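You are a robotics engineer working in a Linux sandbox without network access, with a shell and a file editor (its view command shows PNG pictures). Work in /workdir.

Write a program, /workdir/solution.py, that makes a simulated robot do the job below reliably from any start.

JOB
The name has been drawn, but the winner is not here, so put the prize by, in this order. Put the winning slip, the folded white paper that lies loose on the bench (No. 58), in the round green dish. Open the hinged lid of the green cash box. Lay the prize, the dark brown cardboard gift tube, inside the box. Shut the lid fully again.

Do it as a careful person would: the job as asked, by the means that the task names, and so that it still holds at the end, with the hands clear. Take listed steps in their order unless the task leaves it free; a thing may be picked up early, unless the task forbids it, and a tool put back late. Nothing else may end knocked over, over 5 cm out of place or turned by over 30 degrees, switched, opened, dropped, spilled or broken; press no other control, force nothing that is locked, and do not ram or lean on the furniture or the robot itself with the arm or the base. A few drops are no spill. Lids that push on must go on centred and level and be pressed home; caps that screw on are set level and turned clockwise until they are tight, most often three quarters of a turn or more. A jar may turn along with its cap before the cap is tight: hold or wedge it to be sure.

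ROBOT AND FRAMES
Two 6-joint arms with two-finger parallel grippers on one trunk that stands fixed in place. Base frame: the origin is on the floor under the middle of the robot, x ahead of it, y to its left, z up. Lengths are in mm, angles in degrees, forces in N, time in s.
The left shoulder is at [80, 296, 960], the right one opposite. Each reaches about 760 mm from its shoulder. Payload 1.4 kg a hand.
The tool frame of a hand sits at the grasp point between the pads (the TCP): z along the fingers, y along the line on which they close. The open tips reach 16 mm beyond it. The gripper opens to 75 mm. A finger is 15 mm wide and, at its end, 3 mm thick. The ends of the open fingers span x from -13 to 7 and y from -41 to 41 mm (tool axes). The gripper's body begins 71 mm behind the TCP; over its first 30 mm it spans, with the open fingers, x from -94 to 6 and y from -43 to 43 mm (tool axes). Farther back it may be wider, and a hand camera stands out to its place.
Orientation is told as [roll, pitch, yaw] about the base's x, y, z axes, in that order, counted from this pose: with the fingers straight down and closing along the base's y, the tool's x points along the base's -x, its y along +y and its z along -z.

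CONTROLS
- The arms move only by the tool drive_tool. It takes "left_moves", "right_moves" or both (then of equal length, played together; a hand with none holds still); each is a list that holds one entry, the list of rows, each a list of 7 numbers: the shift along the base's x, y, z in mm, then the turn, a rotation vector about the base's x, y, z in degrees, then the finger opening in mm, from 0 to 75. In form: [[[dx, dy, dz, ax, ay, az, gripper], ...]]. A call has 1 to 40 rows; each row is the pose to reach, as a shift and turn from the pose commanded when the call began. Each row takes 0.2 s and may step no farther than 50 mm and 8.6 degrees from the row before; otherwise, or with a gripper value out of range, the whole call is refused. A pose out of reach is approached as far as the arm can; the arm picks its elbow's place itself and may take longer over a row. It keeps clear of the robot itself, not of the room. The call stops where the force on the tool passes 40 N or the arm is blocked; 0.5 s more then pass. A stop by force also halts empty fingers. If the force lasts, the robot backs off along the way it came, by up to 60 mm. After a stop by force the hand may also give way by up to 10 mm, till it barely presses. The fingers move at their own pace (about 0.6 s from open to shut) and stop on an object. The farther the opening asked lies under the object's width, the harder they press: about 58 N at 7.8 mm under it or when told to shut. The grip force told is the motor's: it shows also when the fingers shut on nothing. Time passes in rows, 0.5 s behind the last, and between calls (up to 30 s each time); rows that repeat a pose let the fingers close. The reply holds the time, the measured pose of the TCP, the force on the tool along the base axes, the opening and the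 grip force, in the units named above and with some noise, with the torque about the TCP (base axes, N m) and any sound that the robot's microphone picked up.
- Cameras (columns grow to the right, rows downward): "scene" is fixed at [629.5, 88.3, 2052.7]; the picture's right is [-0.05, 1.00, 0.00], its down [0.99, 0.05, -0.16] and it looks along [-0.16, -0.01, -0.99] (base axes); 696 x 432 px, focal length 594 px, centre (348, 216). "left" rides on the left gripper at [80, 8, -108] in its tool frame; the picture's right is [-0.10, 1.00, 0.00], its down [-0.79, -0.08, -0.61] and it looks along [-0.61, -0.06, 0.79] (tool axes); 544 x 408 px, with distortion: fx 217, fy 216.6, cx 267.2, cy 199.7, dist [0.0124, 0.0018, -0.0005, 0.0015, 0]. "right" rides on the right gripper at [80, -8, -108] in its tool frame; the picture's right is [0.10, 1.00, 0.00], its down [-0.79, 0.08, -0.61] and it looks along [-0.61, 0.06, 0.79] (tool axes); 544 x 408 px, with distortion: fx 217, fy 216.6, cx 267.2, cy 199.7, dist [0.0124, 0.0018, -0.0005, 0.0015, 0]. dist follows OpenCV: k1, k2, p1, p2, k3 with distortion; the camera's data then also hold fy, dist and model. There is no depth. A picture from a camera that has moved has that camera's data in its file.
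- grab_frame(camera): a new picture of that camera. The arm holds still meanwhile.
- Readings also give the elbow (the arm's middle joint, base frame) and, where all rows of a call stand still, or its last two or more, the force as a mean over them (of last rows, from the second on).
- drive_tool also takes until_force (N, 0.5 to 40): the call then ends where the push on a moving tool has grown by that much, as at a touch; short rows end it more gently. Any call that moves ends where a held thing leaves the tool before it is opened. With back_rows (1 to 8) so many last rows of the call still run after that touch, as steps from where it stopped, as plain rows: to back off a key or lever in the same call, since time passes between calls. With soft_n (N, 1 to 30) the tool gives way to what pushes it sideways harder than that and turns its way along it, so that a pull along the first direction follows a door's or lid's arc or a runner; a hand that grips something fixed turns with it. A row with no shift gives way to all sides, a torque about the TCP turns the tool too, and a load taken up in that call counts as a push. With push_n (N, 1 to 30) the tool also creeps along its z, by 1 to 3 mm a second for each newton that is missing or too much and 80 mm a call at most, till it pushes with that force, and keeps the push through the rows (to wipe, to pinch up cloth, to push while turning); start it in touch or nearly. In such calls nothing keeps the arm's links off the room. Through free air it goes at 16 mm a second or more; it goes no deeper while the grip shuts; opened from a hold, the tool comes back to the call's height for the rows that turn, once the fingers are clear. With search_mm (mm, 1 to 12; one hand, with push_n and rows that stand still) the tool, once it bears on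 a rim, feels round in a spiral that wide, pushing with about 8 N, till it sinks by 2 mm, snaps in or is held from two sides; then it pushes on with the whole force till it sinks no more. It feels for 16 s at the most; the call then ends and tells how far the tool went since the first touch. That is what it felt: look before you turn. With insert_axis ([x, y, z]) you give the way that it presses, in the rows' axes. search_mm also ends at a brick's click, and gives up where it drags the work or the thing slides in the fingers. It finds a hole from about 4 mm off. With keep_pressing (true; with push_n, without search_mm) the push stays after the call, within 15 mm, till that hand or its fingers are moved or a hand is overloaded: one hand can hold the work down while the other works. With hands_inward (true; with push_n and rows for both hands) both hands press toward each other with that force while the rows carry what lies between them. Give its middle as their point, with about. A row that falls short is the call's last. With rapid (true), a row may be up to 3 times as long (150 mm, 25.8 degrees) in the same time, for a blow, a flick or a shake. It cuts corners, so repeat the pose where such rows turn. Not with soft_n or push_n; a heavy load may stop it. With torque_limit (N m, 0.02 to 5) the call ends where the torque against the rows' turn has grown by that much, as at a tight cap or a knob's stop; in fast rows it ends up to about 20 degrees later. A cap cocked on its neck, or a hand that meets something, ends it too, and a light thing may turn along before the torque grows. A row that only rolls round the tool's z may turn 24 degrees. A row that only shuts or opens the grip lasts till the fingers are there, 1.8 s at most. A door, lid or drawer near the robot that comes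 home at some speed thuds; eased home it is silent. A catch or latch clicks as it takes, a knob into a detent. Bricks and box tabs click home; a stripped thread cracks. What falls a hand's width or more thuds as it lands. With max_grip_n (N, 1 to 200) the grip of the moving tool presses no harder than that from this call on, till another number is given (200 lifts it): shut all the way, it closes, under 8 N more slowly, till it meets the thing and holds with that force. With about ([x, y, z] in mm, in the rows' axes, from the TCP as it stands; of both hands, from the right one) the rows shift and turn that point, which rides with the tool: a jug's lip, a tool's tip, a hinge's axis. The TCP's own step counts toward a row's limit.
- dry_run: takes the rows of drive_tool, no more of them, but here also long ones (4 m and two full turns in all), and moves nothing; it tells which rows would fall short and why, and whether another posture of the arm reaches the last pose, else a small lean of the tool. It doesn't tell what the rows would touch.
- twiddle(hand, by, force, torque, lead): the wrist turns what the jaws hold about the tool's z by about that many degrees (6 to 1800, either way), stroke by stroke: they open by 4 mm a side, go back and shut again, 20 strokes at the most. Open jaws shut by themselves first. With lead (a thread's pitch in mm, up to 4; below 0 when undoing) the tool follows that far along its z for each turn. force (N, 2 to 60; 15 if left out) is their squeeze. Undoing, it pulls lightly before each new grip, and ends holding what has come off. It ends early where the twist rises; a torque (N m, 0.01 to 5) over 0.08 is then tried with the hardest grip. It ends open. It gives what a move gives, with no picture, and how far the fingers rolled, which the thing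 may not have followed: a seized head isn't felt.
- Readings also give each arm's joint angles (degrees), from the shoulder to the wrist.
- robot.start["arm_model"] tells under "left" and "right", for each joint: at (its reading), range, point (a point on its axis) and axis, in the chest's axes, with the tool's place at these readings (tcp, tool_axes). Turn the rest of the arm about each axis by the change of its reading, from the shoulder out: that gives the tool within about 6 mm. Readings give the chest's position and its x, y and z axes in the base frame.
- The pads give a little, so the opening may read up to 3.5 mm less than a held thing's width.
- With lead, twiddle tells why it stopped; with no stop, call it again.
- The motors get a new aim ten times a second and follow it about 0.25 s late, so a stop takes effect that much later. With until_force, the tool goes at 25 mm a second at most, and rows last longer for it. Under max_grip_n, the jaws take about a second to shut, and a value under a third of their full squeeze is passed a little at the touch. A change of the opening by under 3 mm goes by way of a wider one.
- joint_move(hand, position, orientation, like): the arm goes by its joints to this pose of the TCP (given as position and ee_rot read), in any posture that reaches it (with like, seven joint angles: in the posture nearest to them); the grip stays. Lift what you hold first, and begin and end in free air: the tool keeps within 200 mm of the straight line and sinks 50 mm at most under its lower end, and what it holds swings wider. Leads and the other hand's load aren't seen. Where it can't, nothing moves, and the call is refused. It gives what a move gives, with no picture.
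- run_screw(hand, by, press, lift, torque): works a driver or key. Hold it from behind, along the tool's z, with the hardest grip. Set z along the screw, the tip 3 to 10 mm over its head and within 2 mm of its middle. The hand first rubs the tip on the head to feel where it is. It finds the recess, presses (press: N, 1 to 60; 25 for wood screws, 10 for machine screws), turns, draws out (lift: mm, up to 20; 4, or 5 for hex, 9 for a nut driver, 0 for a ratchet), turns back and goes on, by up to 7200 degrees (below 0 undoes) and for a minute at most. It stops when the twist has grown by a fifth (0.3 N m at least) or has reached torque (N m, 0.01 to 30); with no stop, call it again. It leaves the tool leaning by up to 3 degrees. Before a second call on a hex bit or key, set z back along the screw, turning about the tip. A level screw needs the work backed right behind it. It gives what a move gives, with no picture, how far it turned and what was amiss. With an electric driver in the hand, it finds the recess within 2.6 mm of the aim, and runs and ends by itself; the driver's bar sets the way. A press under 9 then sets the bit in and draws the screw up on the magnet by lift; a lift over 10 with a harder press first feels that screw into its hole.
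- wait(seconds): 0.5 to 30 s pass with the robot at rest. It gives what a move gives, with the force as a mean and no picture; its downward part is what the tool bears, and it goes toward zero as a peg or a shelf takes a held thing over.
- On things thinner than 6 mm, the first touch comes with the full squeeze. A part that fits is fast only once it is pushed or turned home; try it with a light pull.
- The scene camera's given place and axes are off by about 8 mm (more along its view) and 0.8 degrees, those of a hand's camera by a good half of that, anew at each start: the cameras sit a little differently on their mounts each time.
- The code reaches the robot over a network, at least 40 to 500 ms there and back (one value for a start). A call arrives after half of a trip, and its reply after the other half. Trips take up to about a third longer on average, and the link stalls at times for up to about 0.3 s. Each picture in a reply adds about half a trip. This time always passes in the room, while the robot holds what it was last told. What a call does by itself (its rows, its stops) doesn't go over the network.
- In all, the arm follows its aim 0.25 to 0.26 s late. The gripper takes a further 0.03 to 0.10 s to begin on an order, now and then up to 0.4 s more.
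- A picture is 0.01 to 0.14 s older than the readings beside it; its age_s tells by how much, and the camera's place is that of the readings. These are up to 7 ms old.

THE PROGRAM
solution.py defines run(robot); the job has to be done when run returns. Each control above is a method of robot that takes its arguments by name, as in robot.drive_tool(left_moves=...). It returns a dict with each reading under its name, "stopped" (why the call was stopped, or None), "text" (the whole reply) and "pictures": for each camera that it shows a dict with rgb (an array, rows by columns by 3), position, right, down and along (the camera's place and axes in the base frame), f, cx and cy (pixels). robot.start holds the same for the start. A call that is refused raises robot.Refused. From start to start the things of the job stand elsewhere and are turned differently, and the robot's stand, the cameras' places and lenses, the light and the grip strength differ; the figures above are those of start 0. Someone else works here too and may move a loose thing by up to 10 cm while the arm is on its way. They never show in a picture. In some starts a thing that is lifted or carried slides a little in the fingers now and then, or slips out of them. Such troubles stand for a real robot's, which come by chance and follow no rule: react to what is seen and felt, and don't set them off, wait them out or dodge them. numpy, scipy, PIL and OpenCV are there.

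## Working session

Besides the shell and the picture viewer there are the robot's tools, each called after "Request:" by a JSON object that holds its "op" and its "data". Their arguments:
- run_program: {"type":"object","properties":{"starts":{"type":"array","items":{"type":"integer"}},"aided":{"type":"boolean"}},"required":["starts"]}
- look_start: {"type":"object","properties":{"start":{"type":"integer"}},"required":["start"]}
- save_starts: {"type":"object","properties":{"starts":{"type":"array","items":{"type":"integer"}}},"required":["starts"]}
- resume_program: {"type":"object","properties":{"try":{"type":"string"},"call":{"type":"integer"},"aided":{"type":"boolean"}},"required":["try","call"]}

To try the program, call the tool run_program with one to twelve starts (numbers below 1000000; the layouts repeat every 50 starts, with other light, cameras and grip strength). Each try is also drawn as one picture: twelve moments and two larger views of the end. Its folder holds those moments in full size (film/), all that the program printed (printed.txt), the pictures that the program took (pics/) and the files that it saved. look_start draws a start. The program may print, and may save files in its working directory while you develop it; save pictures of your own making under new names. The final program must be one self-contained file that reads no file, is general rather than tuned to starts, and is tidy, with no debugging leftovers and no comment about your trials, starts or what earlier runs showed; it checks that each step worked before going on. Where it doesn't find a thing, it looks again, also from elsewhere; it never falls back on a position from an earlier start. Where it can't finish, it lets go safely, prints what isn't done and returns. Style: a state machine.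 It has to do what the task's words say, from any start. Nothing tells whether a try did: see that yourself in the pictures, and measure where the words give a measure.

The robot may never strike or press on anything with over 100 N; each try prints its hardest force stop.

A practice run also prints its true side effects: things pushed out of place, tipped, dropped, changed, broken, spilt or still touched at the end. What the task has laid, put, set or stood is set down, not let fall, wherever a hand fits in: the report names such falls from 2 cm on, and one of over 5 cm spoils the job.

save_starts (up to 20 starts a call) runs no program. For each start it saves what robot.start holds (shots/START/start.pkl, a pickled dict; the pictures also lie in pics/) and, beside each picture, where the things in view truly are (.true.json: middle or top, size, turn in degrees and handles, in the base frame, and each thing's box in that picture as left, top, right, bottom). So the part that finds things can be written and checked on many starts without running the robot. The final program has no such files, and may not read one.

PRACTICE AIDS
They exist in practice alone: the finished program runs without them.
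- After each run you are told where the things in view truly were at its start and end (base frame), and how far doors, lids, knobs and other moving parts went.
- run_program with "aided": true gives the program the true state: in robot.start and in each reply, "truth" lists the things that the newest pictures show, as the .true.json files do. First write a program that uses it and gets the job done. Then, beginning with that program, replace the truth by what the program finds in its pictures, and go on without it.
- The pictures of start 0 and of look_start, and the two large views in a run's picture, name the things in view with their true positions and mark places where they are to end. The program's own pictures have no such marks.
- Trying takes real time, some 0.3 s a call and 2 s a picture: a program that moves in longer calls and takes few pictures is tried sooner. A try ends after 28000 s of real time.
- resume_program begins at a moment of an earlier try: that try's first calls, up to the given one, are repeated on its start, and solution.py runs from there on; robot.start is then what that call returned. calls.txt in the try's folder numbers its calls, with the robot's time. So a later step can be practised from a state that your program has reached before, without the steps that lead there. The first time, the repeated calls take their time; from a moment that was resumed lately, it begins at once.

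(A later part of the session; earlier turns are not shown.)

View /workdir/dev/m1.png

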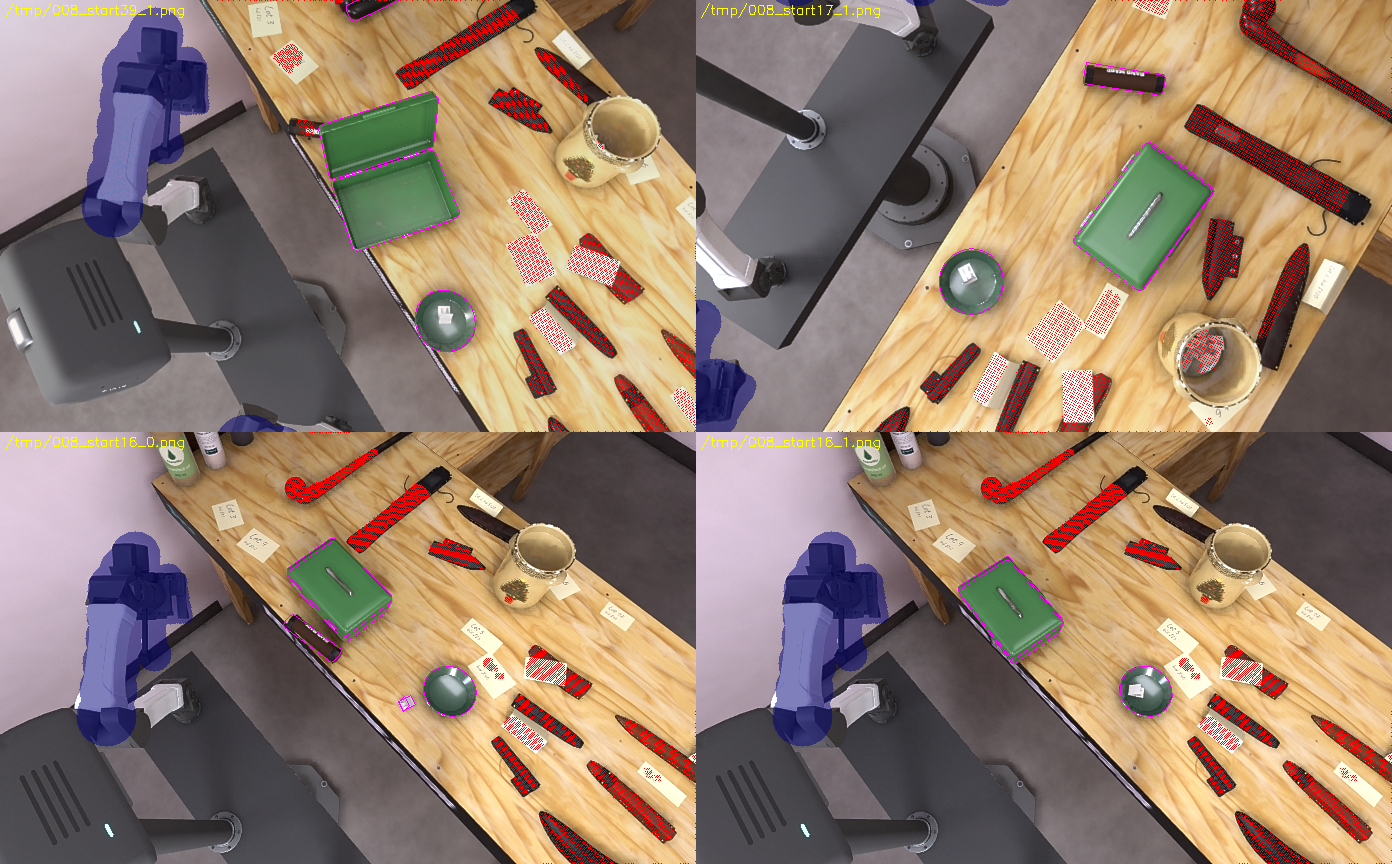

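```bash
cd /workdir && ls . src dev && wc -l src/*.py && cat src/a_geom.py src/b_see.py
```

```text
.:
dev
pics
runs
shots
solution.py
src
start0

dev:
V.pkl
box.py
cam.py
drv.py
e1.py
e2.py
ed.py
f.sh
fing.py
head.py
kin.py
lib.py
m1.png
m2.png
mk.sh
mont.py
p.sh
plan0.py
reg.py
summ.py
t1.py
t10.py
t11.py
t12.py
t13.py
t14.py
t15.py
t16.py
t2.py
t3.py
t4.py
t5.py
t6.py
t7.py
t8.py
t9.py
zoom.py

src:
a_geom.py
b_see.py
c_arm.py
d_plan.py
e_job.py
  170 src/a_geom.py
  364 src/b_see.py
  148 src/c_arm.py
  253 src/d_plan.py
  344 src/e_job.py
 1279 total
"""Put the winning slip in the dish, then shut the gift tube in the cash box.

Things are located in the scene picture. A hand's picture is matched to the grain
of the bench in that picture, which tells where the hand truly is. Grips and
paths are searched against a model of the arm and of what stands on the bench.
Lengths are in mm and angles in degrees. A spot is (x, y, heading) on the bench.
"""
import copy
from collections import namedtuple
from contextlib import suppress
from dataclasses import dataclass
from functools import partial
from itertools import product, takewhile
from typing import Callable

import cv2
import numpy as np
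from scipy import ndimage
from scipy.optimize import least_squares
from scipy.spatial.transform import Rotation

RNG = np.random.default_rng(0)
X, Y, Z = np.eye(3)
DOWN = np.diag([-1.0, 1.0, -1.0])
BENCH = 910.0


class Setback(Exception):
    """A step did not work as planned."""


# ---------------------------------------------------------------- geometry

def unit(v):
    return v / np.linalg.norm(v, axis=-1, keepdims=True)


def spin(vector):
    """Rotation matrices of rotation vectors."""
    vector = np.asarray(vector, float)
    matrices = Rotation.from_rotvec(vector.reshape(-1, 3), degrees=True).as_matrix()
    return matrices.reshape(vector.shape + (3,))


def turn(axis, angle):
    return spin(np.multiply.outer(angle, axis))


def turn_between(start, end):
    return Rotation.from_matrix(end @ np.swapaxes(start, -1, -2)).as_rotvec(degrees=True)


def apply(matrix, vector):
    return np.einsum('...ij,...j->...i', matrix, vector)


def vec(*parts):
    return np.stack(np.broadcast_arrays(*parts), -1).astype(float)


def placed(spot, points):
    """Points of a thing, given in its own frame, when it stands at a spot."""
    spot = np.asarray(spot, float)
    return apply(turn(Z, spot[..., 2]), points) + vec(spot[..., 0], spot[..., 1], BENCH)


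def within(spot, points):
    """The inverse of placed()."""
    return (points - placed(spot, np.zeros(3))) @ turn(Z, spot[2])


def apart(a, b):
    return np.hypot(a[0] - b[0], a[1] - b[1])


def near(spot, distance):
    return lambda point: apart(point, spot) < distance


def wrapped(angle, period=360.0):
    return (angle + period / 2) % period - period / 2


class Pose:
    """Positions with their axes, any number of them at once."""

    def __init__(self, at, axes):
        shape = np.broadcast_shapes(at.shape[:-1], axes.shape[:-2])
        self.at, self.axes = np.broadcast_to(at, shape + (3,)), np.broadcast_to(axes, shape + (3, 3))

    @classmethod
    def of(cls, spot):
        return cls(placed(spot, np.zeros(3)), turn(Z, spot[..., 2]))

    def __getitem__(self, index):
        return Pose(self.at[index], self.axes[index])

    def shifted(self, offset):
        return Pose(self.at + apply(self.axes, offset), self.axes)

    def turned(self, axis, angle):
        return Pose(self.at, self.axes @ turn(axis, angle))

    def raised(self, height):
        return Pose(self.at + vec(0, 0, height), self.axes)

    def moved(self, change):
        """Shifted and turned along and about the base's axes."""
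        return Pose(self.at + change[..., :3], spin(change[..., 3:]) @ self.axes)

    def change_to(self, other):
        return np.concatenate([other.at - self.at, turn_between(self.axes, other.axes)], -1)

    def outward(self, points):
        return self.at[..., None, :] + points @ np.swapaxes(self.axes, -1, -2)

    def inward(self, points):
        return (points - self.at[..., None, :]) @ self.axes


def search(score, low, high, count, rounds, seeds=()):
    """Maximise a vectorised score between bounds by ever narrower random draws."""
    low, high = np.asarray(low, float), np.asarray(high, float)
    draws = np.vstack([*seeds, RNG.uniform(low, high, (2 * count, len(low)))])
    for done in range(rounds):
        values = score(draws)
        order = np.argsort(-values)[:max(count // (10 + 5 * done), 3)]
        best = draws[order]
        noise = RNG.normal(size=(count, len(low))) * (high - low) * 0.13 * 0.62 ** done
        offspring = best[RNG.integers(len(best), size=count)] + noise
        draws = np.vstack([best, np.clip(offspring, low, high)])
    return best[0], values[order[0]]


# ------------------------------------------------------ shapes of the things

def rounded_rectangle(half_x, half_y, height, radius=9.0):
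    t = np.radians([0, 30, 60, 90])
    corner = vec(half_x + radius * (np.cos(t) - 1), half_y + radius * (np.sin(t) - 1), height)
    return np.vstack([corner * [i, j, 1] for i in (1, -1) for j in (1, -1)])


def circle(radius, height):
    t = np.radians(np.arange(0, 360, 18))
    return vec(radius * np.cos(t), radius * np.sin(t), height)


def octagon(along):
    t = np.radians(np.arange(22.5, 360, 45))
    return vec(along, 21 * np.cos(t), 20 + 21 * np.sin(t))


# A shape is a list of convex parts. The x axis of the box runs from hinge to tab,
# that of the tube along it and that of the slip away from its fold.
HINGE = np.array([-86.0, 0.0, 54.0])
WIDE_OPEN = 105.0
BOX_BODY = np.vstack([rounded_rectangle(77, 118, 1), rounded_rectangle(83, 124, 54)])
BOX_FOOT = vec(*np.meshgrid(np.linspace(-80, 80, 7), np.linspace(-120, 120, 9)), 20).reshape(-1, 3)
BOX_LID = np.vstack([rounded_rectangle(*size) for size in
                     ((83, 124, 54), (81, 122, 75), (71, 112, 81), (53, 94, 82))])
TUBE = [np.vstack([octagon(-81.5), octagon(81.5)])]
TUBE_SLEEVE = [np.vstack([octagon(-66), octagon(66)])]
DISH = [np.vstack([circle(48, 0), circle(65, 24)])]
SLIP = [vec([-7, -7, 29, 29], [-13, 13, -13, 13], 1),
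        vec([-7, -7, 6, 6], [-13, 13, -13, 13], [0, 0, 29, 29])]


def box_shape(lid):
    return [BOX_BODY, HINGE + apply(turn(Y, -lid), BOX_LID - HINGE)]


# ---------------------------------------------------------------- pictures

WOOD_COLOUR = np.float32([215, 175, 118])


def blur(image, sigma):
    return cv2.GaussianBlur(image, (0, 0), sigma)


def halved(image):
    return cv2.resize(image, None, fx=0.5, fy=0.5, interpolation=cv2.INTER_AREA)


def grown(mask, pixels):
    return cv2.dilate(np.uint8(mask), np.ones((2 * pixels + 1,) * 2, np.uint8)) > 0


def balanced(raw):
    """The picture with the bench in its usual colour, allowing for channels that are clipped."""
    r, g, b = cv2.split(raw)
    wood = (r >= 0.97 * g) & (g > 0.5 * r) & (b < 0.8 * g) & (b > 0.4 * g) & (r > 100)
    sound = wood & (r < 248)
    if sound.sum() < 500:
        return raw
    colour = np.median(raw[sound] / g[sound, None], 0) * np.median(g[wood])
    colour[2] = np.median(b[wood])
    rgb = raw * WOOD_COLOUR / colour
    for channel in (1, 0):
        clipped = raw[..., channel] > 245
        rgb[clipped, channel] = np.maximum(rgb[clipped, channel], 1.02 * rgb[clipped, channel + 1])
    return rgb


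class View:
    """A picture, sorted by colour, with the place and the lens of its camera."""

    def __init__(self, picture):
        raw = np.float32(picture['rgb'])
        axes = np.array([picture['right'], picture['down'], picture['along']], float).T
        self.place = np.array(picture['position'], float)
        self.axes = Rotation.from_matrix(axes).as_matrix()
        self.focus = np.array([picture['f'], picture.get('fy', picture['f'])])
        self.centre = np.array([picture['cx'], picture['cy']]) - 0.5
        self.distortion = picture.get('dist', np.zeros(5))
        self.size = raw.shape[:2]
        self.hidden = np.zeros(self.size, bool)
        self.rgb = balanced(raw)
        r, g, b = cv2.split(blur(self.rgb, 0.7))
        self.grain = np.log(self.rgb[..., 2] + 0.5 * self.rgb[..., 1] + 20)
        self.greenness = g - r
        self.green = (g - r > 2 + 0.04 * g) & (g > 0.95 * b)
        self.white = (g > 90) & (b > 0.85 * g) & (r < 1.3 * g) & ~self.green
        self.wood = (r > 80) & (r > 0.97 * g) & (g > 0.66 * r) & (b < 0.88 * g)
        self.dark = (r < 125) & (g < 85) & ~self.green & ~(self.wood & (b < 0.72 * g))
        self.brown = self.dark & (r > 1.25 * g + 2) & (r < 2 * g + 4) & (g > b)

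    def bend(self, n):
        k1, k2, p1, p2, k3 = map(float, self.distortion)
        x, y = np.clip(n[..., 0], -3, 3), np.clip(n[..., 1], -3, 3)
        r = x * x + y * y
        radial = r * (k1 + r * (k2 + r * k3))
        return np.stack([x * radial + 2 * p1 * x * y + p2 * (r + 2 * x * x),
                         y * radial + 2 * p2 * x * y + p1 * (r + 2 * y * y)], -1)

    def lens(self, local):
        n = local[..., :2] / np.maximum(local[..., 2:], 5.0)
        return (n + self.bend(n)) * self.focus + self.centre

    def project(self, points):
        return self.lens((points - self.place) @ self.axes)

    def rays(self, pixels):
        """Lines of sight in the camera's axes."""
        n = seen = (pixels - self.centre) / self.focus
        for _ in range(3):
            n = seen - self.bend(n)
        return unit(vec(n[..., 0], n[..., 1], 1))

    def hit(self, rays, height):
        """Where lines of sight come down to a height over the bench."""
        way = rays @ self.axes.T
        return self.place + way * (BENCH + height - self.place[2]) / np.minimum(way[..., 2:], -1e-3)

    def sample(self, image, points):
        pixels = np.float32(self.project(points))
        return cv2.remap(image, pixels[..., 0], pixels[..., 1], cv2.INTER_LINEAR)

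    def silhouette(self, parts):
        mask = np.zeros(self.size, np.uint8)
        for points in parts:
            cv2.fillConvexPoly(mask, cv2.convexHull(np.int32(8 * self.project(points))), 1, shift=3)
        return mask > 0

    def outline(self, shape, spot):
        return self.silhouette([placed(spot, part) for part in shape])

    def hide(self, centres, radii):
        """Mark what lies behind these balls as unseen."""
        depths = (centres - self.place) @ self.axes[:, 2]
        mask = np.uint8(self.hidden)
        for (u, v), radius, depth in zip(self.project(centres), radii, depths):
            if depth > 55:
                cv2.circle(mask, (round(u), round(v)), round(self.focus[0] * radius / depth), 1, -1)
        self.hidden = mask > 0

    def moved(self, error, about):
        """The view with its camera turned about a point and shifted."""
        view, rotation = copy.copy(self), spin(error[3:])
        view.place = about + rotation @ (self.place - about) + error[:3]
        view.axes = rotation @ self.axes
        return view


# -------------------------------------------------- where a hand truly is

FINGER_EDGE = np.array([[-24, 37.5, -12], [-13, 37.5, 4], [-4, 37.5, 14], [6, 38.3, 15],
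                        [6, 40.4, 15], [6, 42.8, 1], [6, 45.4, -12], [6, 49.8, -24]])


def find_mount(view, tool):
    """How far a hand's camera sits off its given place, from the open fingers' edges."""
    ends = tool.outward(np.array([(a * [1, side, 1], b * [1, side, 1]) for side in (1, -1)
                                  for a, b in zip(FINGER_EDGE, FINGER_EDGE[1:])]))
    along = np.repeat(ends[:, 1] - ends[:, 0], 5, 0)
    shares = np.tile(np.linspace(0.15, 0.85, 5), len(ends))
    points = np.repeat(ends[:, 0], 5, 0) + along * shares[:, None]
    du, dv = unit(view.project(points + unit(along)) - view.project(points)).T[..., None]
    slope_v, slope_u = np.gradient(blur(np.sqrt(view.rgb), 0.9), axis=(0, 1))
    best = np.zeros(3)
    for steps in (np.arange(-14, 14.1, 1.0), np.arange(-1.2, 1.3, 0.2)):
        shifts = best + vec(*np.meshgrid(steps, steps, steps)).reshape(-1, 3)
        seen = points - (shifts @ tool.axes.T)[:, None]
        su, sv = view.sample(slope_u, seen), view.sample(slope_v, seen)
        edge = np.linalg.norm(su * dv - sv * du, axis=-1) - np.linalg.norm(su * du + sv * dv, axis=-1)
        best = shifts[np.sqrt(np.maximum(edge, 0)).mean(1).argmax()]
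    return best


class GrainMatch:
    """Finds the error (shift, turn) of a hand's pose from the grain of the bench."""

    def __init__(self, view, scene, tcp, expected, spread):
        self.view, self.scene, self.tcp = view, scene, tcp
        self.expected, self.spread = expected, np.asarray(spread, float)
        self.rays = view.rays(vec(*np.indices(view.size)[::-1]))
        self.bare = ~grown(~view.wood | view.hidden, 2)
        self.reference = np.dstack([scene.grain, ~grown(~scene.wood | scene.hidden, 2)])

    def compare(self, error):
        """The grain as seen and as foretold, where both show the bench, and the points there."""
        view = self.view.moved(error, self.tcp)
        points = view.hit(self.rays, 0)
        foretold = self.scene.sample(self.reference, points)
        steep = self.rays @ view.axes[2] < -0.14
        both = np.float32(halved(foretold[..., 1] * self.bare * steep) > 0.99)

        def mean(image, sigma):
            return blur(image * both, sigma) / (blur(both, sigma) + 1e-4)

        def detail(image):
            band = mean(image, 0.9) - mean(image, 4)
            return both * band / np.sqrt(mean(band * band, 7) + 0.008 ** 2)

        return detail(halved(view.grain)), detail(halved(foretold[..., 0])), both > 0, halved(points)

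    def by_patches(self, error, reach, size=14):
        seen, foretold, both, points = self.compare(error)
        seen = np.pad(seen, reach)
        matches, centres = [], []
        for v in range(size, both.shape[0] - size, 12):
            for u in range(size, both.shape[1] - size, 16):
                patch = np.s_[v - size:v + size + 1, u - size:u + size + 1]
                if both[v, u] and both[patch].mean() > 0.45:
                    around = seen[v - size:, u - size:][:2 * (size + reach) + 1, :2 * (size + reach) + 1]
                    match = cv2.matchTemplate(around, foretold[patch], cv2.TM_CCORR_NORMED)
                    matches.append(np.pad(np.maximum(match, 0) ** 2, 1))
                    centres.append((u, v))
        if len(centres) < 6:
            return error
        matches, centres = np.array(matches), np.array(centres)
        matches += ndimage.maximum_filter(matches, (1, 3, 3))
        points = points[centres[:, 1], centres[:, 0]] - self.tcp

        def score(errors):
            local = (points - errors[:, None, :3]) @ spin(errors[:, 3:]) + self.tcp
            shift = self.view.project(local) / 2 - 0.25 - centres
            u, v = np.clip(np.rint(shift + reach + 1), 0, 2 * reach + 2).astype(int).T
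            unlikely = (((errors - self.expected) / self.spread) ** 2).sum(1)
            return matches[np.arange(len(centres)), v.T, u.T].mean(1) - 0.004 * unlikely

        seeds = [error, error + RNG.normal(size=(3000, 6)) * self.spread * reach / 22]
        return search(score, error - 3 * self.spread, error + 3 * self.spread, 2000, 7, seeds)[0]

    def solve(self):
        """The error, or None if the two pictures do not agree."""
        error = self.by_patches(self.by_patches(self.expected, 22), 8)
        for _ in range(6):
            seen, foretold, both, points = self.compare(error)
            inner = ~grown(~both, 1)
            if inner.sum() < 1200:
                return None
            alike = blur(seen * foretold, 6) / np.sqrt(blur(seen ** 2, 6) * blur(foretold ** 2, 6) + 1e-6)
            slope = vec(*np.gradient((seen + foretold) / 2)[::-1])[inner]
            pixels = np.array([self.view.moved(error + step, self.tcp).project(points[inner]) / 2
                               for step in np.vstack([np.zeros(6), 0.1 * np.eye(6)])])
            effect = ((pixels[1:] - pixels[0]) * slope).sum(-1) / 0.1
            weighted = effect * np.clip(alike[inner], 0, 1) ** 4 / 12
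            pull = weighted @ (foretold - seen)[inner] - (error - self.expected) / self.spread ** 2
            error = error + 1.3 * np.linalg.solve(weighted @ effect.T + np.diag(self.spread ** -2), pull)
        agreement = (seen * foretold).sum() / np.sqrt((seen ** 2).sum() * (foretold ** 2).sum())
        trace('   match', error, 'agreement', round(float(agreement), 2), inner.sum())  #DEV
        return error if agreement > 0.55 else None


# ----------------------------------------------------------- finding things

def fit_outline(view, layers, seed, reach, swing):
    """The spot near seed at which shapes cover the most of their weights in the picture."""
    limit = np.array(view.size[::-1])

    def covered(weight, shape, spots):
        parts = [view.project(placed(spots[:, None], part)) for part in shape]
        pixels = np.concatenate(parts, 1)
        low = np.clip(pixels.min(1), 0, limit - 1).astype(int)
        high = np.clip(pixels.max(1) + 2, low + 1, limit).astype(int)
        sums = []
        for i, (a, b) in enumerate(zip(low, high)):
            mask = np.zeros((b - a)[::-1], np.uint8)
            for part in parts:
                cv2.fillConvexPoly(mask, cv2.convexHull(np.int32(8 * (part[i] - a))), 1, shift=3)
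            sums.append((weight[a[1]:b[1], a[0]:b[0]] * mask).sum())
        return np.array(sums)

    span = np.array([reach, reach, swing])
    return search(lambda spots: sum(covered(*layer, spots) for layer in layers),
                  seed - span, seed + span, 160, 9, [seed])


def candidates(view, seeds, colour, neutral, shape, allowed, *layers):
    """Fit the shape to each likely blob of seeds.

    Yields the spot, the pixels that it covers, the share of them that has the thing's
    colour and the share of their surroundings that has it too.
    """
    points = np.vstack(shape)
    known = ~(neutral | view.hidden)
    layers = [(np.float32(np.where(colour, 1, -1) * known), shape), *layers]
    _, _, stats, centres = cv2.connectedComponentsWithStats(np.uint8(seeds & ~view.hidden))
    for area, centre in zip(stats[1:, cv2.CC_STAT_AREA], centres[1:]):
        seed = view.hit(view.rays(centre), points[:, 2].mean()) * [1, 1, 0]
        if area < 20 or not allowed(seed):
            continue
        if not 0.15 < area / (view.outline(shape, seed).sum() + 1) < 3.5:
            continue
        spot, _ = fit_outline(view, layers, seed, 15 + 0.3 * np.ptp(points[:, 0]), 180)
        whole = view.outline(shape, spot)
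        inside = whole & known
        if inside.sum() > max(20, 0.35 * whole.sum()):
            margin = 1 + int(np.sqrt(whole.sum()) / 15)
            ring = grown(whole, 2 * margin + 1) & ~grown(whole, margin)
            yield spot, inside, colour[inside].mean(), (colour & known)[ring].mean()


def best_spot(rated, least):
    trace('   rated', sorted([(round(float(v), 2), s.round().tolist()) for v, s in rated])[::-1][:3])  #DEV
    value, spot = max(rated, key=lambda pair: pair[0], default=(-1, None))
    return spot if value > least else None


def find_slip(view, allowed):
    white = ~grown(~grown(view.white, 1), 1)
    rated = []
    for spot, inside, fill, spill in candidates(view, white, white, view.dark, SLIP, allowed):
        around = view.outline([circle(45, 0)], spot) & ~(inside | view.hidden | view.green)
        rated.append((fill - 2 * spill - 2 * view.dark[around].sum() / (around.sum() + 1), spot))
    return best_spot(rated, 0.45)


def find_dish(view, allowed):
    green = ndimage.binary_fill_holes(~grown(~grown(view.green, 2), 2))
    found = candidates(view, green, green, view.hidden, DISH, allowed)
    return best_spot([(fill - spill, spot) for spot, _, fill, spill in found], 0.55)


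def find_tube(view, allowed):
    seeds = grown(~grown(~grown(view.brown, 1), 2), 1)
    lettering = view.white & grown(view.brown, 3)
    sleeve = np.float32(np.where(view.brown, 0.5, -0.5) * (view.dark & ~view.hidden)), TUBE_SLEEVE
    rated = []
    for spot, inside, fill, spill in candidates(view, seeds, view.dark, lettering, TUBE, allowed, sleeve):
        middle = view.outline(TUBE_SLEEVE, spot)
        shares = [(view.brown & part).sum() / ((view.dark & part).sum() + 1)
                  for part in (inside & middle, inside & ~grown(middle, 1))]
        rated.append((fill - 0.5 * spill + shares[0] - 0.5 * shares[1], spot))
    return best_spot(rated, 1.0)


def fit_box_edges(view, spot, lid):
    """Refine the spot of the box on the edges between its green and the bench."""
    steps = np.arange(-6, 6.1, 0.25)
    greenness = np.where(view.hidden, np.float32(np.nan), view.greenness)
    start = spot
    for _ in range(3):
        points, normals = [], []
        for part in box_shape(lid):
            corners = view.project(placed(spot, part))
            hull = cv2.convexHull(np.float32(corners), returnPoints=False)[:, 0]
            for i, j in zip(hull, np.roll(hull, -1)):
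                shares = np.linspace(0, 1, int(np.linalg.norm(part[j] - part[i]) / 4) + 1)[1:-1]
                points += [part[i] + share * (part[j] - part[i]) for share in shares]
                normals += [unit(corners[j] - corners[i])[::-1] * [1, -1]] * len(shares)
        points, normals = np.array(points), np.array(normals)
        across = view.project(placed(spot, points))[:, None] + normals[:, None] * steps[:, None]
        profile = cv2.remap(greenness, *np.float32(across.T).swapaxes(1, 2), cv2.INTER_CUBIC,
                            borderValue=np.nan)
        clear = np.isfinite(profile).all(1) & (profile[:, 0] > 8) & (profile[:, -1] < 0)
        steepest = (profile[clear, :-8] - profile[clear, 8:]).argmax(1) + 4
        edge, points, normals = across[clear, steepest], points[clear], normals[clear]

        def misfit(trial):
            off = ((view.project(placed(trial, points)) - edge) * normals).sum(1)
            return np.r_[off, 0.3 * (trial - start)]

        spot = least_squares(misfit, spot, loss='soft_l1', f_scale=0.5).x
    return spot


def tab_evidence(view, spot):
    """Above zero if the shut box has its tab, not its two hinges, toward its x axis."""
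    along = np.arange(-108.0, 109, 2)
    plain = (abs(abs(along) - 42) < 4) | (abs(along) > 97)
    trend = vec(1, along)
    evidence = 0.0
    for side in (1, -1):
        strip = placed(spot, vec(side * np.arange(80.0, 95), along[:, None], 57))
        colours = np.sqrt(view.sample(view.rgb, strip)).reshape(len(along), -1)
        odd = colours - trend @ np.linalg.lstsq(trend[plain], colours[plain], rcond=None)[0]
        tab, *hinges = (np.sqrt((odd[abs(along - middle) < half].mean(0) ** 2).mean())
                        for middle, half in ((0, 29), (70, 16), (-70, 16)))
        evidence += side * (tab - min(hinges))
    return evidence


def find_box(view, before):
    """The spot of the box and the angle of its lid. before is its last spot, if any."""
    green = ndimage.binary_fill_holes(view.green)
    weight = np.float32(np.where(green, 1, np.where(view.wood, -1, -0.5)) * ~view.hidden)
    if before is None:
        inmost = np.unravel_index(ndimage.distance_transform_edt(green).argmax(), view.size)
        seed = view.hit(view.rays(np.array(inmost[::-1])), 60) * [1, 1, 0]
        fits = {0.0: fit_outline(view, [(weight, box_shape(0))], seed, 80, 90)}
    else:
        fits = {lid: fit_outline(view, [(weight, box_shape(lid))], before, 130, 45) for lid in (0.0, WIDE_OPEN)}
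    lid = max(fits, key=lambda angle: fits[angle][1])
    covered = green[view.outline(box_shape(lid), fits[lid][0]) & ~view.hidden]
    trace('   lid fits', fits, covered.mean().round(2))  #DEV
    if covered.sum() < 0.7 * len(covered) + 200:
        return None, lid
    spot = fit_box_edges(view, fits[lid][0], lid)
    if before is None:
        trace('   tab evidence', tab_evidence(view, spot))  #DEV
        spot[2] += 0 if tab_evidence(view, spot) > 0 else 180
    return spot, lid
```

```bash
cd /workdir && cat src/c_arm.py src/d_plan.py
```

```text
# ---------------------------------------------------------------- the arms

# The joints are counted as azimuth, upper arm's rise, elbow, wrist, swing and roll.
LOWEST = np.array([-110.0, -28, 15, -68, -84, -114])
HIGHEST = np.array([110.0, 150, 150, 95, 84, 114])
UPPER_ARM, FOREARM, WRIST_LINK = 264.0, 252.3, 74.0
WRIST = np.array([-44.0, 0.0, -166.5])
PAD = np.array([1.0, 0.0, 9.0])
FINGER = [(13, -3, 1.5), (4, -12, 2.5), (-6, -19, 3.5), (-16, -26, 4.5),
          (-27, -35, 6.5), (-39, -46, 8), (-52, -61, 10), (-65, -82, 11.5)]
GRIPPER = ([(x, y, -86, 16) for x in (-9, -32, -56, -79) for y in (-30, 0, 30)]
           + [(-44, 0, z, 31) for z in (-115, -140, -165)] + [(-80, 0, -112, 18)]
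           + [(x, 0, -110, 12) for x in (0, 20, 40, 60)] + [(84, 0, -113, 22)])
NO_LOAD = np.zeros((0, 4))


def ahead(azimuth, rise):
    azimuth, rise = np.radians(azimuth), np.radians(rise)
    return vec(np.cos(azimuth) * np.cos(rise), np.sin(azimuth) * np.cos(rise), np.sin(rise))


def rows_for(change, step, angle):
    return np.maximum(np.linalg.norm(change[..., :3], axis=-1) / step,
                      np.linalg.norm(change[..., 3:], axis=-1) / angle)


def slack(joints):
    return np.minimum(joints - LOWEST, HIGHEST - joints).min(-1)


class Hand:
    """An arm with its gripper and camera. Its poses are true ones, not those it reads."""

    def __init__(self, robot, name):
        self.robot, self.name, self.reply = robot, name, robot.start
        self.side = 1 if name == 'left' else -1
        self.root = vec(60, 300 * self.side, 960)
        self.error, self.doubt = np.zeros(6), (14, 14, 5, 3, 3, 3)
        self.opening, self.load, self.heard_click = 75.0, NO_LOAD, False
        self.aim = self.pose
        self.mount = find_mount(View(robot.start['pictures'][name]), self.pose)

    def reading(self, what):
        return np.array(self.reply[f'{self.name}_{what}'], float)

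    @property
    def pose(self):
        axes = Rotation.from_euler('xyz', self.reading('ee_rot'), degrees=True).as_matrix() @ DOWN
        return Pose(self.reading('position'), axes).moved(self.error)

    def mirrored(self, posture):
        return posture * [self.side, 1, 1, 1, self.side, self.side]

    def pose_at(self, joints):
        azimuth, upper, elbow, wrist, swing, roll = np.moveaxis(joints, -1, 0)
        pitch = upper - elbow - wrist
        links = ((20, 0), (UPPER_ARM, upper), (FOREARM, upper - elbow), (WRIST_LINK, pitch))
        centre = self.root + sum(length * ahead(azimuth, rise) for length, rise in links)
        axes = turn(Z, azimuth) @ turn(Y, -pitch - 90) @ turn(X, swing) @ DOWN @ turn(Z, roll)
        return Pose(centre - axes @ WRIST, axes).moved(self.error)

    def joints(self, pose):
        """The joints that reach a pose. Out of reach, the elbow's angle is below zero."""
        pose = pose.moved(-self.error)
        x, y, z = np.moveaxis(pose.shifted(WRIST).at - self.root, -1, 0)
        azimuth = np.arctan2(y, x)
        axes = turn(Z, -np.degrees(azimuth)) @ pose.axes
        pitch = np.arctan2(axes[..., 2, 2], axes[..., 0, 2])
        out, up = np.hypot(x, y) - 20 - WRIST_LINK * np.cos(pitch), z - WRIST_LINK * np.sin(pitch)
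        stretch = (out ** 2 + up ** 2 - UPPER_ARM ** 2 - FOREARM ** 2) / (2 * UPPER_ARM * FOREARM)
        elbow = np.arccos(np.clip(stretch, -1, 1)) - np.maximum(stretch - 1, 0)
        upper = np.arctan2(up, out) + np.angle(UPPER_ARM + FOREARM * np.exp(1j * elbow))
        axes = turn(Y, np.degrees(pitch)) @ axes
        swing = np.arctan2(axes[..., 1, 2], axes[..., 0, 2])
        roll = np.arctan2(axes[..., 2, 1], -axes[..., 2, 0])
        return np.degrees(vec(azimuth, upper, elbow, upper - elbow - pitch, swing, roll))

    def balls(self, pose, opening):
        """Balls that fill hand, load and arm: centres, radii and which of them may touch."""
        fingers = [(x, side * (opening / 2 + radius), z, radius) for z, back, radius in FINGER
                   for x in np.linspace(6 - radius, back + radius, 2 + -back // 22) for side in (1, -1)]
        tool = np.vstack([self.load, fingers, GRIPPER])
        azimuth, upper, elbow, wrist = np.moveaxis(self.joints(pose), -1, 0)[:4]
        link, motor = (ahead(azimuth, upper - elbow - wrist + more) for more in (0, 90))
        centre = pose.shifted(WRIST).at
        joint, forearm = centre - WRIST_LINK * link, ahead(azimuth, upper - elbow - 14)
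        arm = [centre + 40 * motor, centre + 72 * motor, joint + 40 * motor + 25 * link]
        arm += [joint - back * forearm for back in range(0, 226, 45)]
        radii = np.r_[tool[:, 3], 33, 35, 30, 42, 38, 35, 35, 35, 35]
        tips = np.r_[[True] * len(self.load), tool[len(self.load):, 2] > -20, [False] * len(arm)]
        return np.concatenate([pose.outward(tool[:, :3]), np.stack(arm, -2)], -2), radii, tips > 0

    def follow(self, way, step=30.0, rest=1, **options):
        """Aim at these poses in turn, by at most step a row, and rest for some rows."""
        poses = [self.aim]
        for goal in way:
            change = poses[-1].change_to(goal.moved(-self.error))
            count = int(rows_for(change, step, 7)) + 1
            poses += poses[-1].moved(np.outer(np.arange(1, count + 1) / count, change))
        poses = poses[1:] + poses[-1:] * rest
        while poses:
            changes = [self.aim.change_to(pose) for pose in poses[:40]]
            rows = [[*change.tolist(), float(self.opening)]
                    for change in takewhile(lambda c: np.linalg.norm(c[3:]) < 170, changes)]
            self.reply = self.robot.drive_tool(**{f'{self.name}_moves': [rows]}, **options)
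            self.aim, poses = poses[len(rows) - 1], poses[len(rows):]
            self.heard_click |= 'click' in self.reply['text']
            trace_move(self, self.aim.moved(self.error), len(rows))  #DEV
            if self.reply['stopped'] or np.linalg.norm(self.reading('position') - self.aim.at) > 40:
                self.aim = self.pose.moved(-self.error)
                raise Setback(f"the {self.name} arm stopped short: {self.reply['stopped']}")

    def ease(self, way):
        """Move leg by leg, each making up for what the soft joints lost on the one before."""
        lag = np.zeros(6)
        for pose in way:
            self.follow([pose.moved(lag)], step=10)
            lag = np.clip(self.pose.change_to(self.aim.moved(self.error)), -12, 12)
            trace('      off', pose.change_to(self.pose))  #DEV

    def grip(self, opening, force=200):
        """Set the fingers; gives the opening at which they come to rest."""
        self.opening = opening
        self.follow([], rest=4, max_grip_n=force)
        return float(self.reading('opening'))

    def swing(self, path):
        """Move along a fine path of joint angles."""
        poses = self.pose_at(path)
        rows = np.r_[0, rows_for(poses[:-1].change_to(poses[1:]), 32, 6.3).cumsum()]
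        self.follow(poses[np.searchsorted(rows, np.linspace(0, rows[-1], int(rows[-1]) + 2)[1:])], 45)

    def look(self, scene):
        """Take a picture and correct the hand's pose by it."""
        view = View(self.robot.grab_frame(camera=self.name)['pictures'][self.name])
        view.place += spin(-self.error[3:]) @ self.pose.axes @ self.mount
        tcp = self.reading('position')
        believed = view.moved(self.error, tcp)
        centres, radii, _ = self.balls(self.pose, self.reading('opening'))
        believed.hide(centres, radii + 5)
        view.hidden = believed.hidden
        error = GrainMatch(view, scene, tcp, self.error, self.doubt).solve()
        if error is None:
            return believed
        self.error, self.doubt = error, (6, 6, 4, 2, 2, 2)
        return view.moved(error, tcp)


# ---------------------------------------------------------------- planning

CELL = 4.0
GRID = vec(np.arange(150, 1000, CELL)[:, None], np.arange(-800, 800, CELL), BENCH)
CLUTTER_HEIGHT = 36.0
TRUNK = (0, 0, 700), (120, 370, 320)
BLOCKS = {'tube': ((0, 0, 20), (82, 20, 20)), 'slip': ((11, 0, 15), (18, 13, 15))}
AMPLE, FAIR, TIGHT = 14.0, 8.0, 3.0
HOVER, STAND_OFF = 70.0, 45.0


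def slab(points, middle, half):
    """Distance from a block; inside it, below zero."""
    beyond = [abs(points[..., i] - middle[i]) - half[i] for i in range(len(half))]
    return np.sqrt(sum(np.maximum(b, 0) ** 2 for b in beyond)) + np.minimum(np.max(beyond, 0), 0)


def lid_pose(box, lid):
    return Pose.of(box).shifted(HINGE).turned(Y, -np.asarray(lid))


class Bench:
    """Where the things are, and how much room they leave."""

    def __init__(self, scene):
        self.spots, self.lid = {}, 0.0
        wood = scene.sample(np.float32(scene.wood), GRID)[:, abs(GRID[0, :, 1]) < 400]
        self.edge = GRID[np.argmax(ndimage.median_filter(wood.mean(1), 9) > 0.3), 0, 0]
        self.map_clutter(scene)

    def map_clutter(self, scene):
        bare = scene.sample(np.float32(scene.wood | scene.hidden), GRID + 12 * Z) > 0.5
        clutter = ndimage.binary_opening(~bare & (GRID[..., 0] > self.edge + 16), iterations=2)
        self.bare = CELL * ndimage.distance_transform_edt(~clutter)

    def imagined(self, box, lid):
        """The bench as it would be with the box at this spot and its lid at this angle."""
        bench = copy.copy(self)
        bench.spots, bench.lid = {**self.spots, 'box': box}, lid
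        return bench

    def gap(self, points, lid, without=None, touching=False):
        """Distance to the nearest thing. Points that are touching ignore bench top and lid."""
        height = points[..., 2] - BENCH
        cells = np.clip((points - GRID[0, 0])[..., :2] / CELL, 0, np.subtract(self.bare.shape, 1))
        bare = self.bare[cells[..., 0].astype(int), cells[..., 1].astype(int)]
        touchable = [slab(points, (self.edge + 990, 0, BENCH - 500), (1000, 2000, 500))]
        gaps = [np.hypot(bare, np.maximum(height - CLUTTER_HEIGHT, 0)), slab(points, *TRUNK)]
        for name, spot in self.spots.items():
            if name == without:
                continue
            local = within(spot, points)
            if name == 'box':
                wall = slab(local, (0, 0), (82, 123)) + 0.11 * np.clip(54 - height, 0, 54)
                gaps.append(np.hypot(wall, np.maximum(height - 53, 0)) - 1)
                touchable.append(slab(lid_pose(spot, lid).inward(points), (88, 0, 14), (87, 124, 14)))
            elif name == 'dish':
                rim = np.hypot(local[..., 0], local[..., 1]) - 62
                gaps.append(np.hypot(rim, np.maximum(height - 21, 0)) - 3)
            else:
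                gaps.append(slab(local, *BLOCKS[name]))
        return np.minimum(np.min(gaps, 0), np.where(touching, np.inf, np.min(touchable, 0)))

    def room(self, hand, pose, opening, lid, without=None, touching=False):
        """How far an arm in this pose is from striking something or from its joints' ends."""
        centres, radii, tips = hand.balls(pose, opening)
        gap = (self.gap(centres, lid, without, tips & touching) - radii).min(-1)
        return np.minimum(gap, 2 * slack(hand.joints(pose)))

    def route(self, hand, goal, without=None):
        """A clear path of joint angles to the goal; a load stays over the bench if it can."""
        start = hand.joints(hand.pose)

        def path(bulges, count):
            share = np.linspace(0, 1, count)[:, None]
            return start + share * (goal - start) + np.sin(np.pi * share * [1, 2, 3]) @ bulges

        ends = self.room(hand, hand.pose_at(np.array([start, goal])), hand.opening, self.lid, without)
        ramp = 5.0 * np.arange(20)
        wanted = np.minimum(np.minimum(ends[0] + ramp, ends[1] + ramp[::-1]), 30)

        def shortfall(bulges):
            poses = hand.pose_at(path(bulges, len(wanted)))
            room = self.room(hand, poses, hand.opening, self.lid, without)
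            overhang = np.maximum(self.edge + 40 - poses.at[..., 0], 0) * bool(len(hand.load))
            return (np.maximum(wanted - room, 0) ** 2 + overhang).mean(-1), room.min(-1)

        def score(draws):
            return -shortfall(draws.reshape(-1, 3, 6))[0] - (draws ** 2).sum(1) / 150

        bulge = np.zeros((3, 6))
        if shortfall(bulge)[0] > 2:
            limit = np.outer([1, 0.5, 0.25], [40, 40, 50, 50, 40, 40]).ravel()
            bulge = search(score, -limit, limit, 160, 8, [bulge.ravel()])[0].reshape(3, 6)
        trace('   route', hand.name, ends, shortfall(bulge), bulge[0])  #DEV
        if shortfall(bulge)[1] < min(ends.min() - TIGHT, 2 * TIGHT):
            raise Setback(f'the {hand.name} arm has no clear way')
        return path(bulge, 400)


def best_plan(options, rate, low, high, least=TIGHT):
    """The option and the parameters that leave most room at least cost, if they leave enough."""
    def score(option, draws):
        room, cost = rate(*option, *draws.T[..., None])
        return np.minimum(room.min(-1), AMPLE) - cost[:, 0]

    plans = []
    for count in (200, 700):
        for option in options:
            parameters, value = search(partial(score, option), low, high, count, 9)
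            plans.append((value, option, parameters))
        plans.sort(key=lambda plan: -plan[0])
        options = [option for _, option, _ in plans[:3]]
    for value, option, parameters in plans:
        trace('   plan', [getattr(o, 'name', getattr(o, '__name__', o)) for o in option], parameters, round(value, 1), rate(*option, *parameters)[0].min().round(1))  #DEV
        if rate(*option, *parameters)[0].min() > least:
            return *option, *parameters
    return None


Site = namedtuple('Site', 'spot floor scatter', defaults=(0, 0))
Transfer = namedtuple('Transfer', 'hand grip spots slants')


@dataclass(frozen=True)
class Thing:
    """A loose thing and how it is held."""
    name: str
    find: Callable
    balls: list
    grip_height: float
    grip_heading: float
    opening: float
    widths: tuple
    leeway: tuple

    def grip_pose(self, spot, lean, along, roll, tilt):
        """The hand that holds it at a spot: leaning and shifted along it, rolled round it."""
        middle = Pose.of(spot).raised(self.grip_height + 1.4 * abs(tilt))
        held = middle.turned(Z, self.grip_heading).turned(Y, -tilt).shifted(vec(along, 0, 0))
        return held.turned(X, roll).turned(Y, 180 - lean).shifted(-PAD)


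WINNING_SLIP = Thing('slip', find_slip, balls=[(x, 0, 16, 20) for x in (-13, 13)],
                     grip_height=13, grip_heading=90, opening=44, widths=(-5, 30), leeway=(0, 15, 0))
GIFT_TUBE = Thing('tube', find_tube, balls=[(x, 0, 20, 21) for x in range(-69, 70, 23)],
                  grip_height=16, grip_heading=0, opening=62, widths=(32, 47), leeway=(50, 35, 8))


def plan_transfer(bench, thing, hands, sites, grip=None, least=TIGHT):
    """One grip on a thing that suits all the sites. At a site with scatter it may lie any way."""
    def unpack(flips, parameters):
        for site, flip, i in zip(sites, flips, range(0, 10, 5)):
            x, y, heading, *slant = parameters[i:i + 5]
            yield site.spot + vec(x, y, heading + flip), slant

    def rate(hand, flips, lean, along, *parameters):
        rooms, cost = [], 0.03 * abs(lean - 15) + 0.08 * abs(along)
        for site, (spot, (roll, tilt)) in zip(sites, unpack(flips, parameters)):
            poses = thing.grip_pose(spot, lean, along, roll, tilt).raised([site.floor, site.floor + HOVER])
            opening = thing.opening - 10 * bool(site.floor)
            room = bench.room(hand, poses, opening, bench.lid, thing.name, touching=True)
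            cost = cost + (0.002 if site.floor else 0.012) * roll ** 2 + 0.6 * abs(tilt)
            if site.scatter:
                points = Pose.of(spot).raised(AMPLE + 5).outward(balls[:, :3])
                gap = np.minimum(bench.gap(points, bench.lid, thing.name), points[..., 0] - bench.edge)
                room = np.minimum(room, (gap - balls[:, 3]).min(-1))
                cost = cost + 2 * np.linalg.norm((spot - site.spot)[..., :2], axis=-1) / site.scatter
            rooms.append(room)
        return np.min(rooms, 0), cost

    balls, (along, roll, tilt) = np.array(thing.balls), thing.leeway
    high = np.ravel([(scatter, scatter, 90 * bool(scatter), *((roll, tilt) if floor else (13, 0)))
                     for _, floor, scatter in sites])
    low, high = np.r_[grip or (-55, -along), -high], np.r_[grip or (55, along), high]
    plan = best_plan(product(hands, product((0, 180), repeat=len(sites))), rate, low, high, least)
    return plan and Transfer(plan[0], plan[2:4], *zip(*unpack(plan[1], plan[4:])))


class ByHandle:
    """The lid is moved by pinching the handle on its top."""
    opening, force = 36, 200
    low, high = (-32, -40, -45, -45), (32, 75, 45, 45)
    pinched_from, lowest = 0.0, -3.0

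    def __init__(self, box, flip, along, lean, first_roll, last_roll):
        self.box, self.flip, self.along, self.lean = box, flip, along, lean
        self.rolls = first_roll, last_roll
        self.cost = 0.02 * abs(along) + 0.02 * abs(lean - 30) + 0.08 * (abs(first_roll) + abs(last_roll))

    def pose(self, lid, back=0.0):
        roll = self.rolls[0] + (self.rolls[1] - self.rolls[0]) * lid / WIDE_OPEN
        handle = lid_pose(self.box, lid).shifted(vec(86, self.along, 34)).turned(Y, -roll)
        return handle.shifted(vec(0, 0, back)).turned(Z, self.flip).turned(Y, 180 - self.lean).shifted(-PAD)


class ByTab:
    """A finger lifts the lid by its tab and skirt; near upright, the skirt is pinched."""
    opening, force = 60, 15
    low, high = (-1, -40, -40, -15), (1, 40, 40, 8)
    pinched_from, lowest = 66.0, 4.0
    # Angle of the lid, the lower fingertip's x and z in the lid's frame, the hand's pitch.
    STATIONS = np.array([(-8, 165, -12, 30), (0, 166, -12, 30), (6, 165, -2, 30), (14, 152, -5, 29),
                         (25, 145, 4, 15), (40, 144, 17, 5), (52, 141, 25, -3), (66, 139, 23, -21),
                         (105, 139, 18, 15)], float)

    def __init__(self, box, flip, side, first_yaw, last_yaw, steeper):
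        self.box, self.flip, self.along, self.steeper = box, flip, np.copysign(22, side), steeper
        self.yaws = first_yaw, last_yaw
        self.cost = 0.12 * abs(first_yaw) + 0.05 * abs(last_yaw) + 0.1 * abs(steeper + 8)

    def pose(self, lid, back=0.0):
        x, z, pitch = (np.interp(lid, self.STATIONS[:, 0], column) for column in self.STATIONS.T[1:])
        pitch = pitch + self.steeper * np.interp(lid, (14, 30), (1, 0))
        yaw = self.yaws[0] + (self.yaws[1] - self.yaws[0]) * lid / WIDE_OPEN
        tip = lid_pose(self.box, lid).shifted(vec(x, self.along, z)).turned(Y, lid - 90 - pitch)
        middle = tip.turned(X, yaw).shifted(vec(self.opening / 2, 0, -16 - np.asarray(back)))
        return middle.turned(Z, self.flip)


def plan_lid(bench, hands):
    """Gives the hand that moves the lid and its track."""
    lids = np.array([0, 0, 14, 40, 66, 85, WIDE_OPEN, WIDE_OPEN])
    backs = np.array([STAND_OFF, 20, 0, 0, 0, 0, 0, STAND_OFF])

    def rate(hand, kind, *parameters):
        track = kind(bench.spots['box'], *parameters)
        return bench.room(hand, track.pose(lids, backs), kind.opening, lids, touching=True), track.cost

    for least, kind in product((FAIR, TIGHT), (ByHandle, ByTab)):
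        plan = best_plan(product(hands, [kind], (90, -90)), rate, kind.low, kind.high, least)
        if plan:
            return plan[0], kind(bench.spots['box'], *plan[2:])
    raise Setback('no hand can reach the lid')


def plan_slide(bench, hands, goal):
    """Gives the hand that slides the shut box to a spot and its tracks at both ends."""
    benches = bench, bench.imagined(goal, 0.0)

    def rate(hand, *parameters):
        tracks = [ByHandle(each.spots['box'], *parameters) for each in benches]
        rooms = [each.room(hand, track.pose(0.0, [0, STAND_OFF]), track.opening, 0.0, touching=True)
                 for each, track in zip(benches, tracks)]
        return np.minimum(*rooms), 3 * tracks[0].cost

    way = placed(np.linspace(bench.spots['box'], goal, 8)[1:, None], BOX_FOOT)
    plan = best_plan(product(hands, (90, -90)), rate, ByHandle.low, ByHandle.high)
    if plan is None or bench.gap(way, 0.0, 'box', touching=True).min() < -10:
        raise Setback('the box cannot be slid')
    return plan[0], *(ByHandle(each.spots['box'], *plan[1:]) for each in benches)
```

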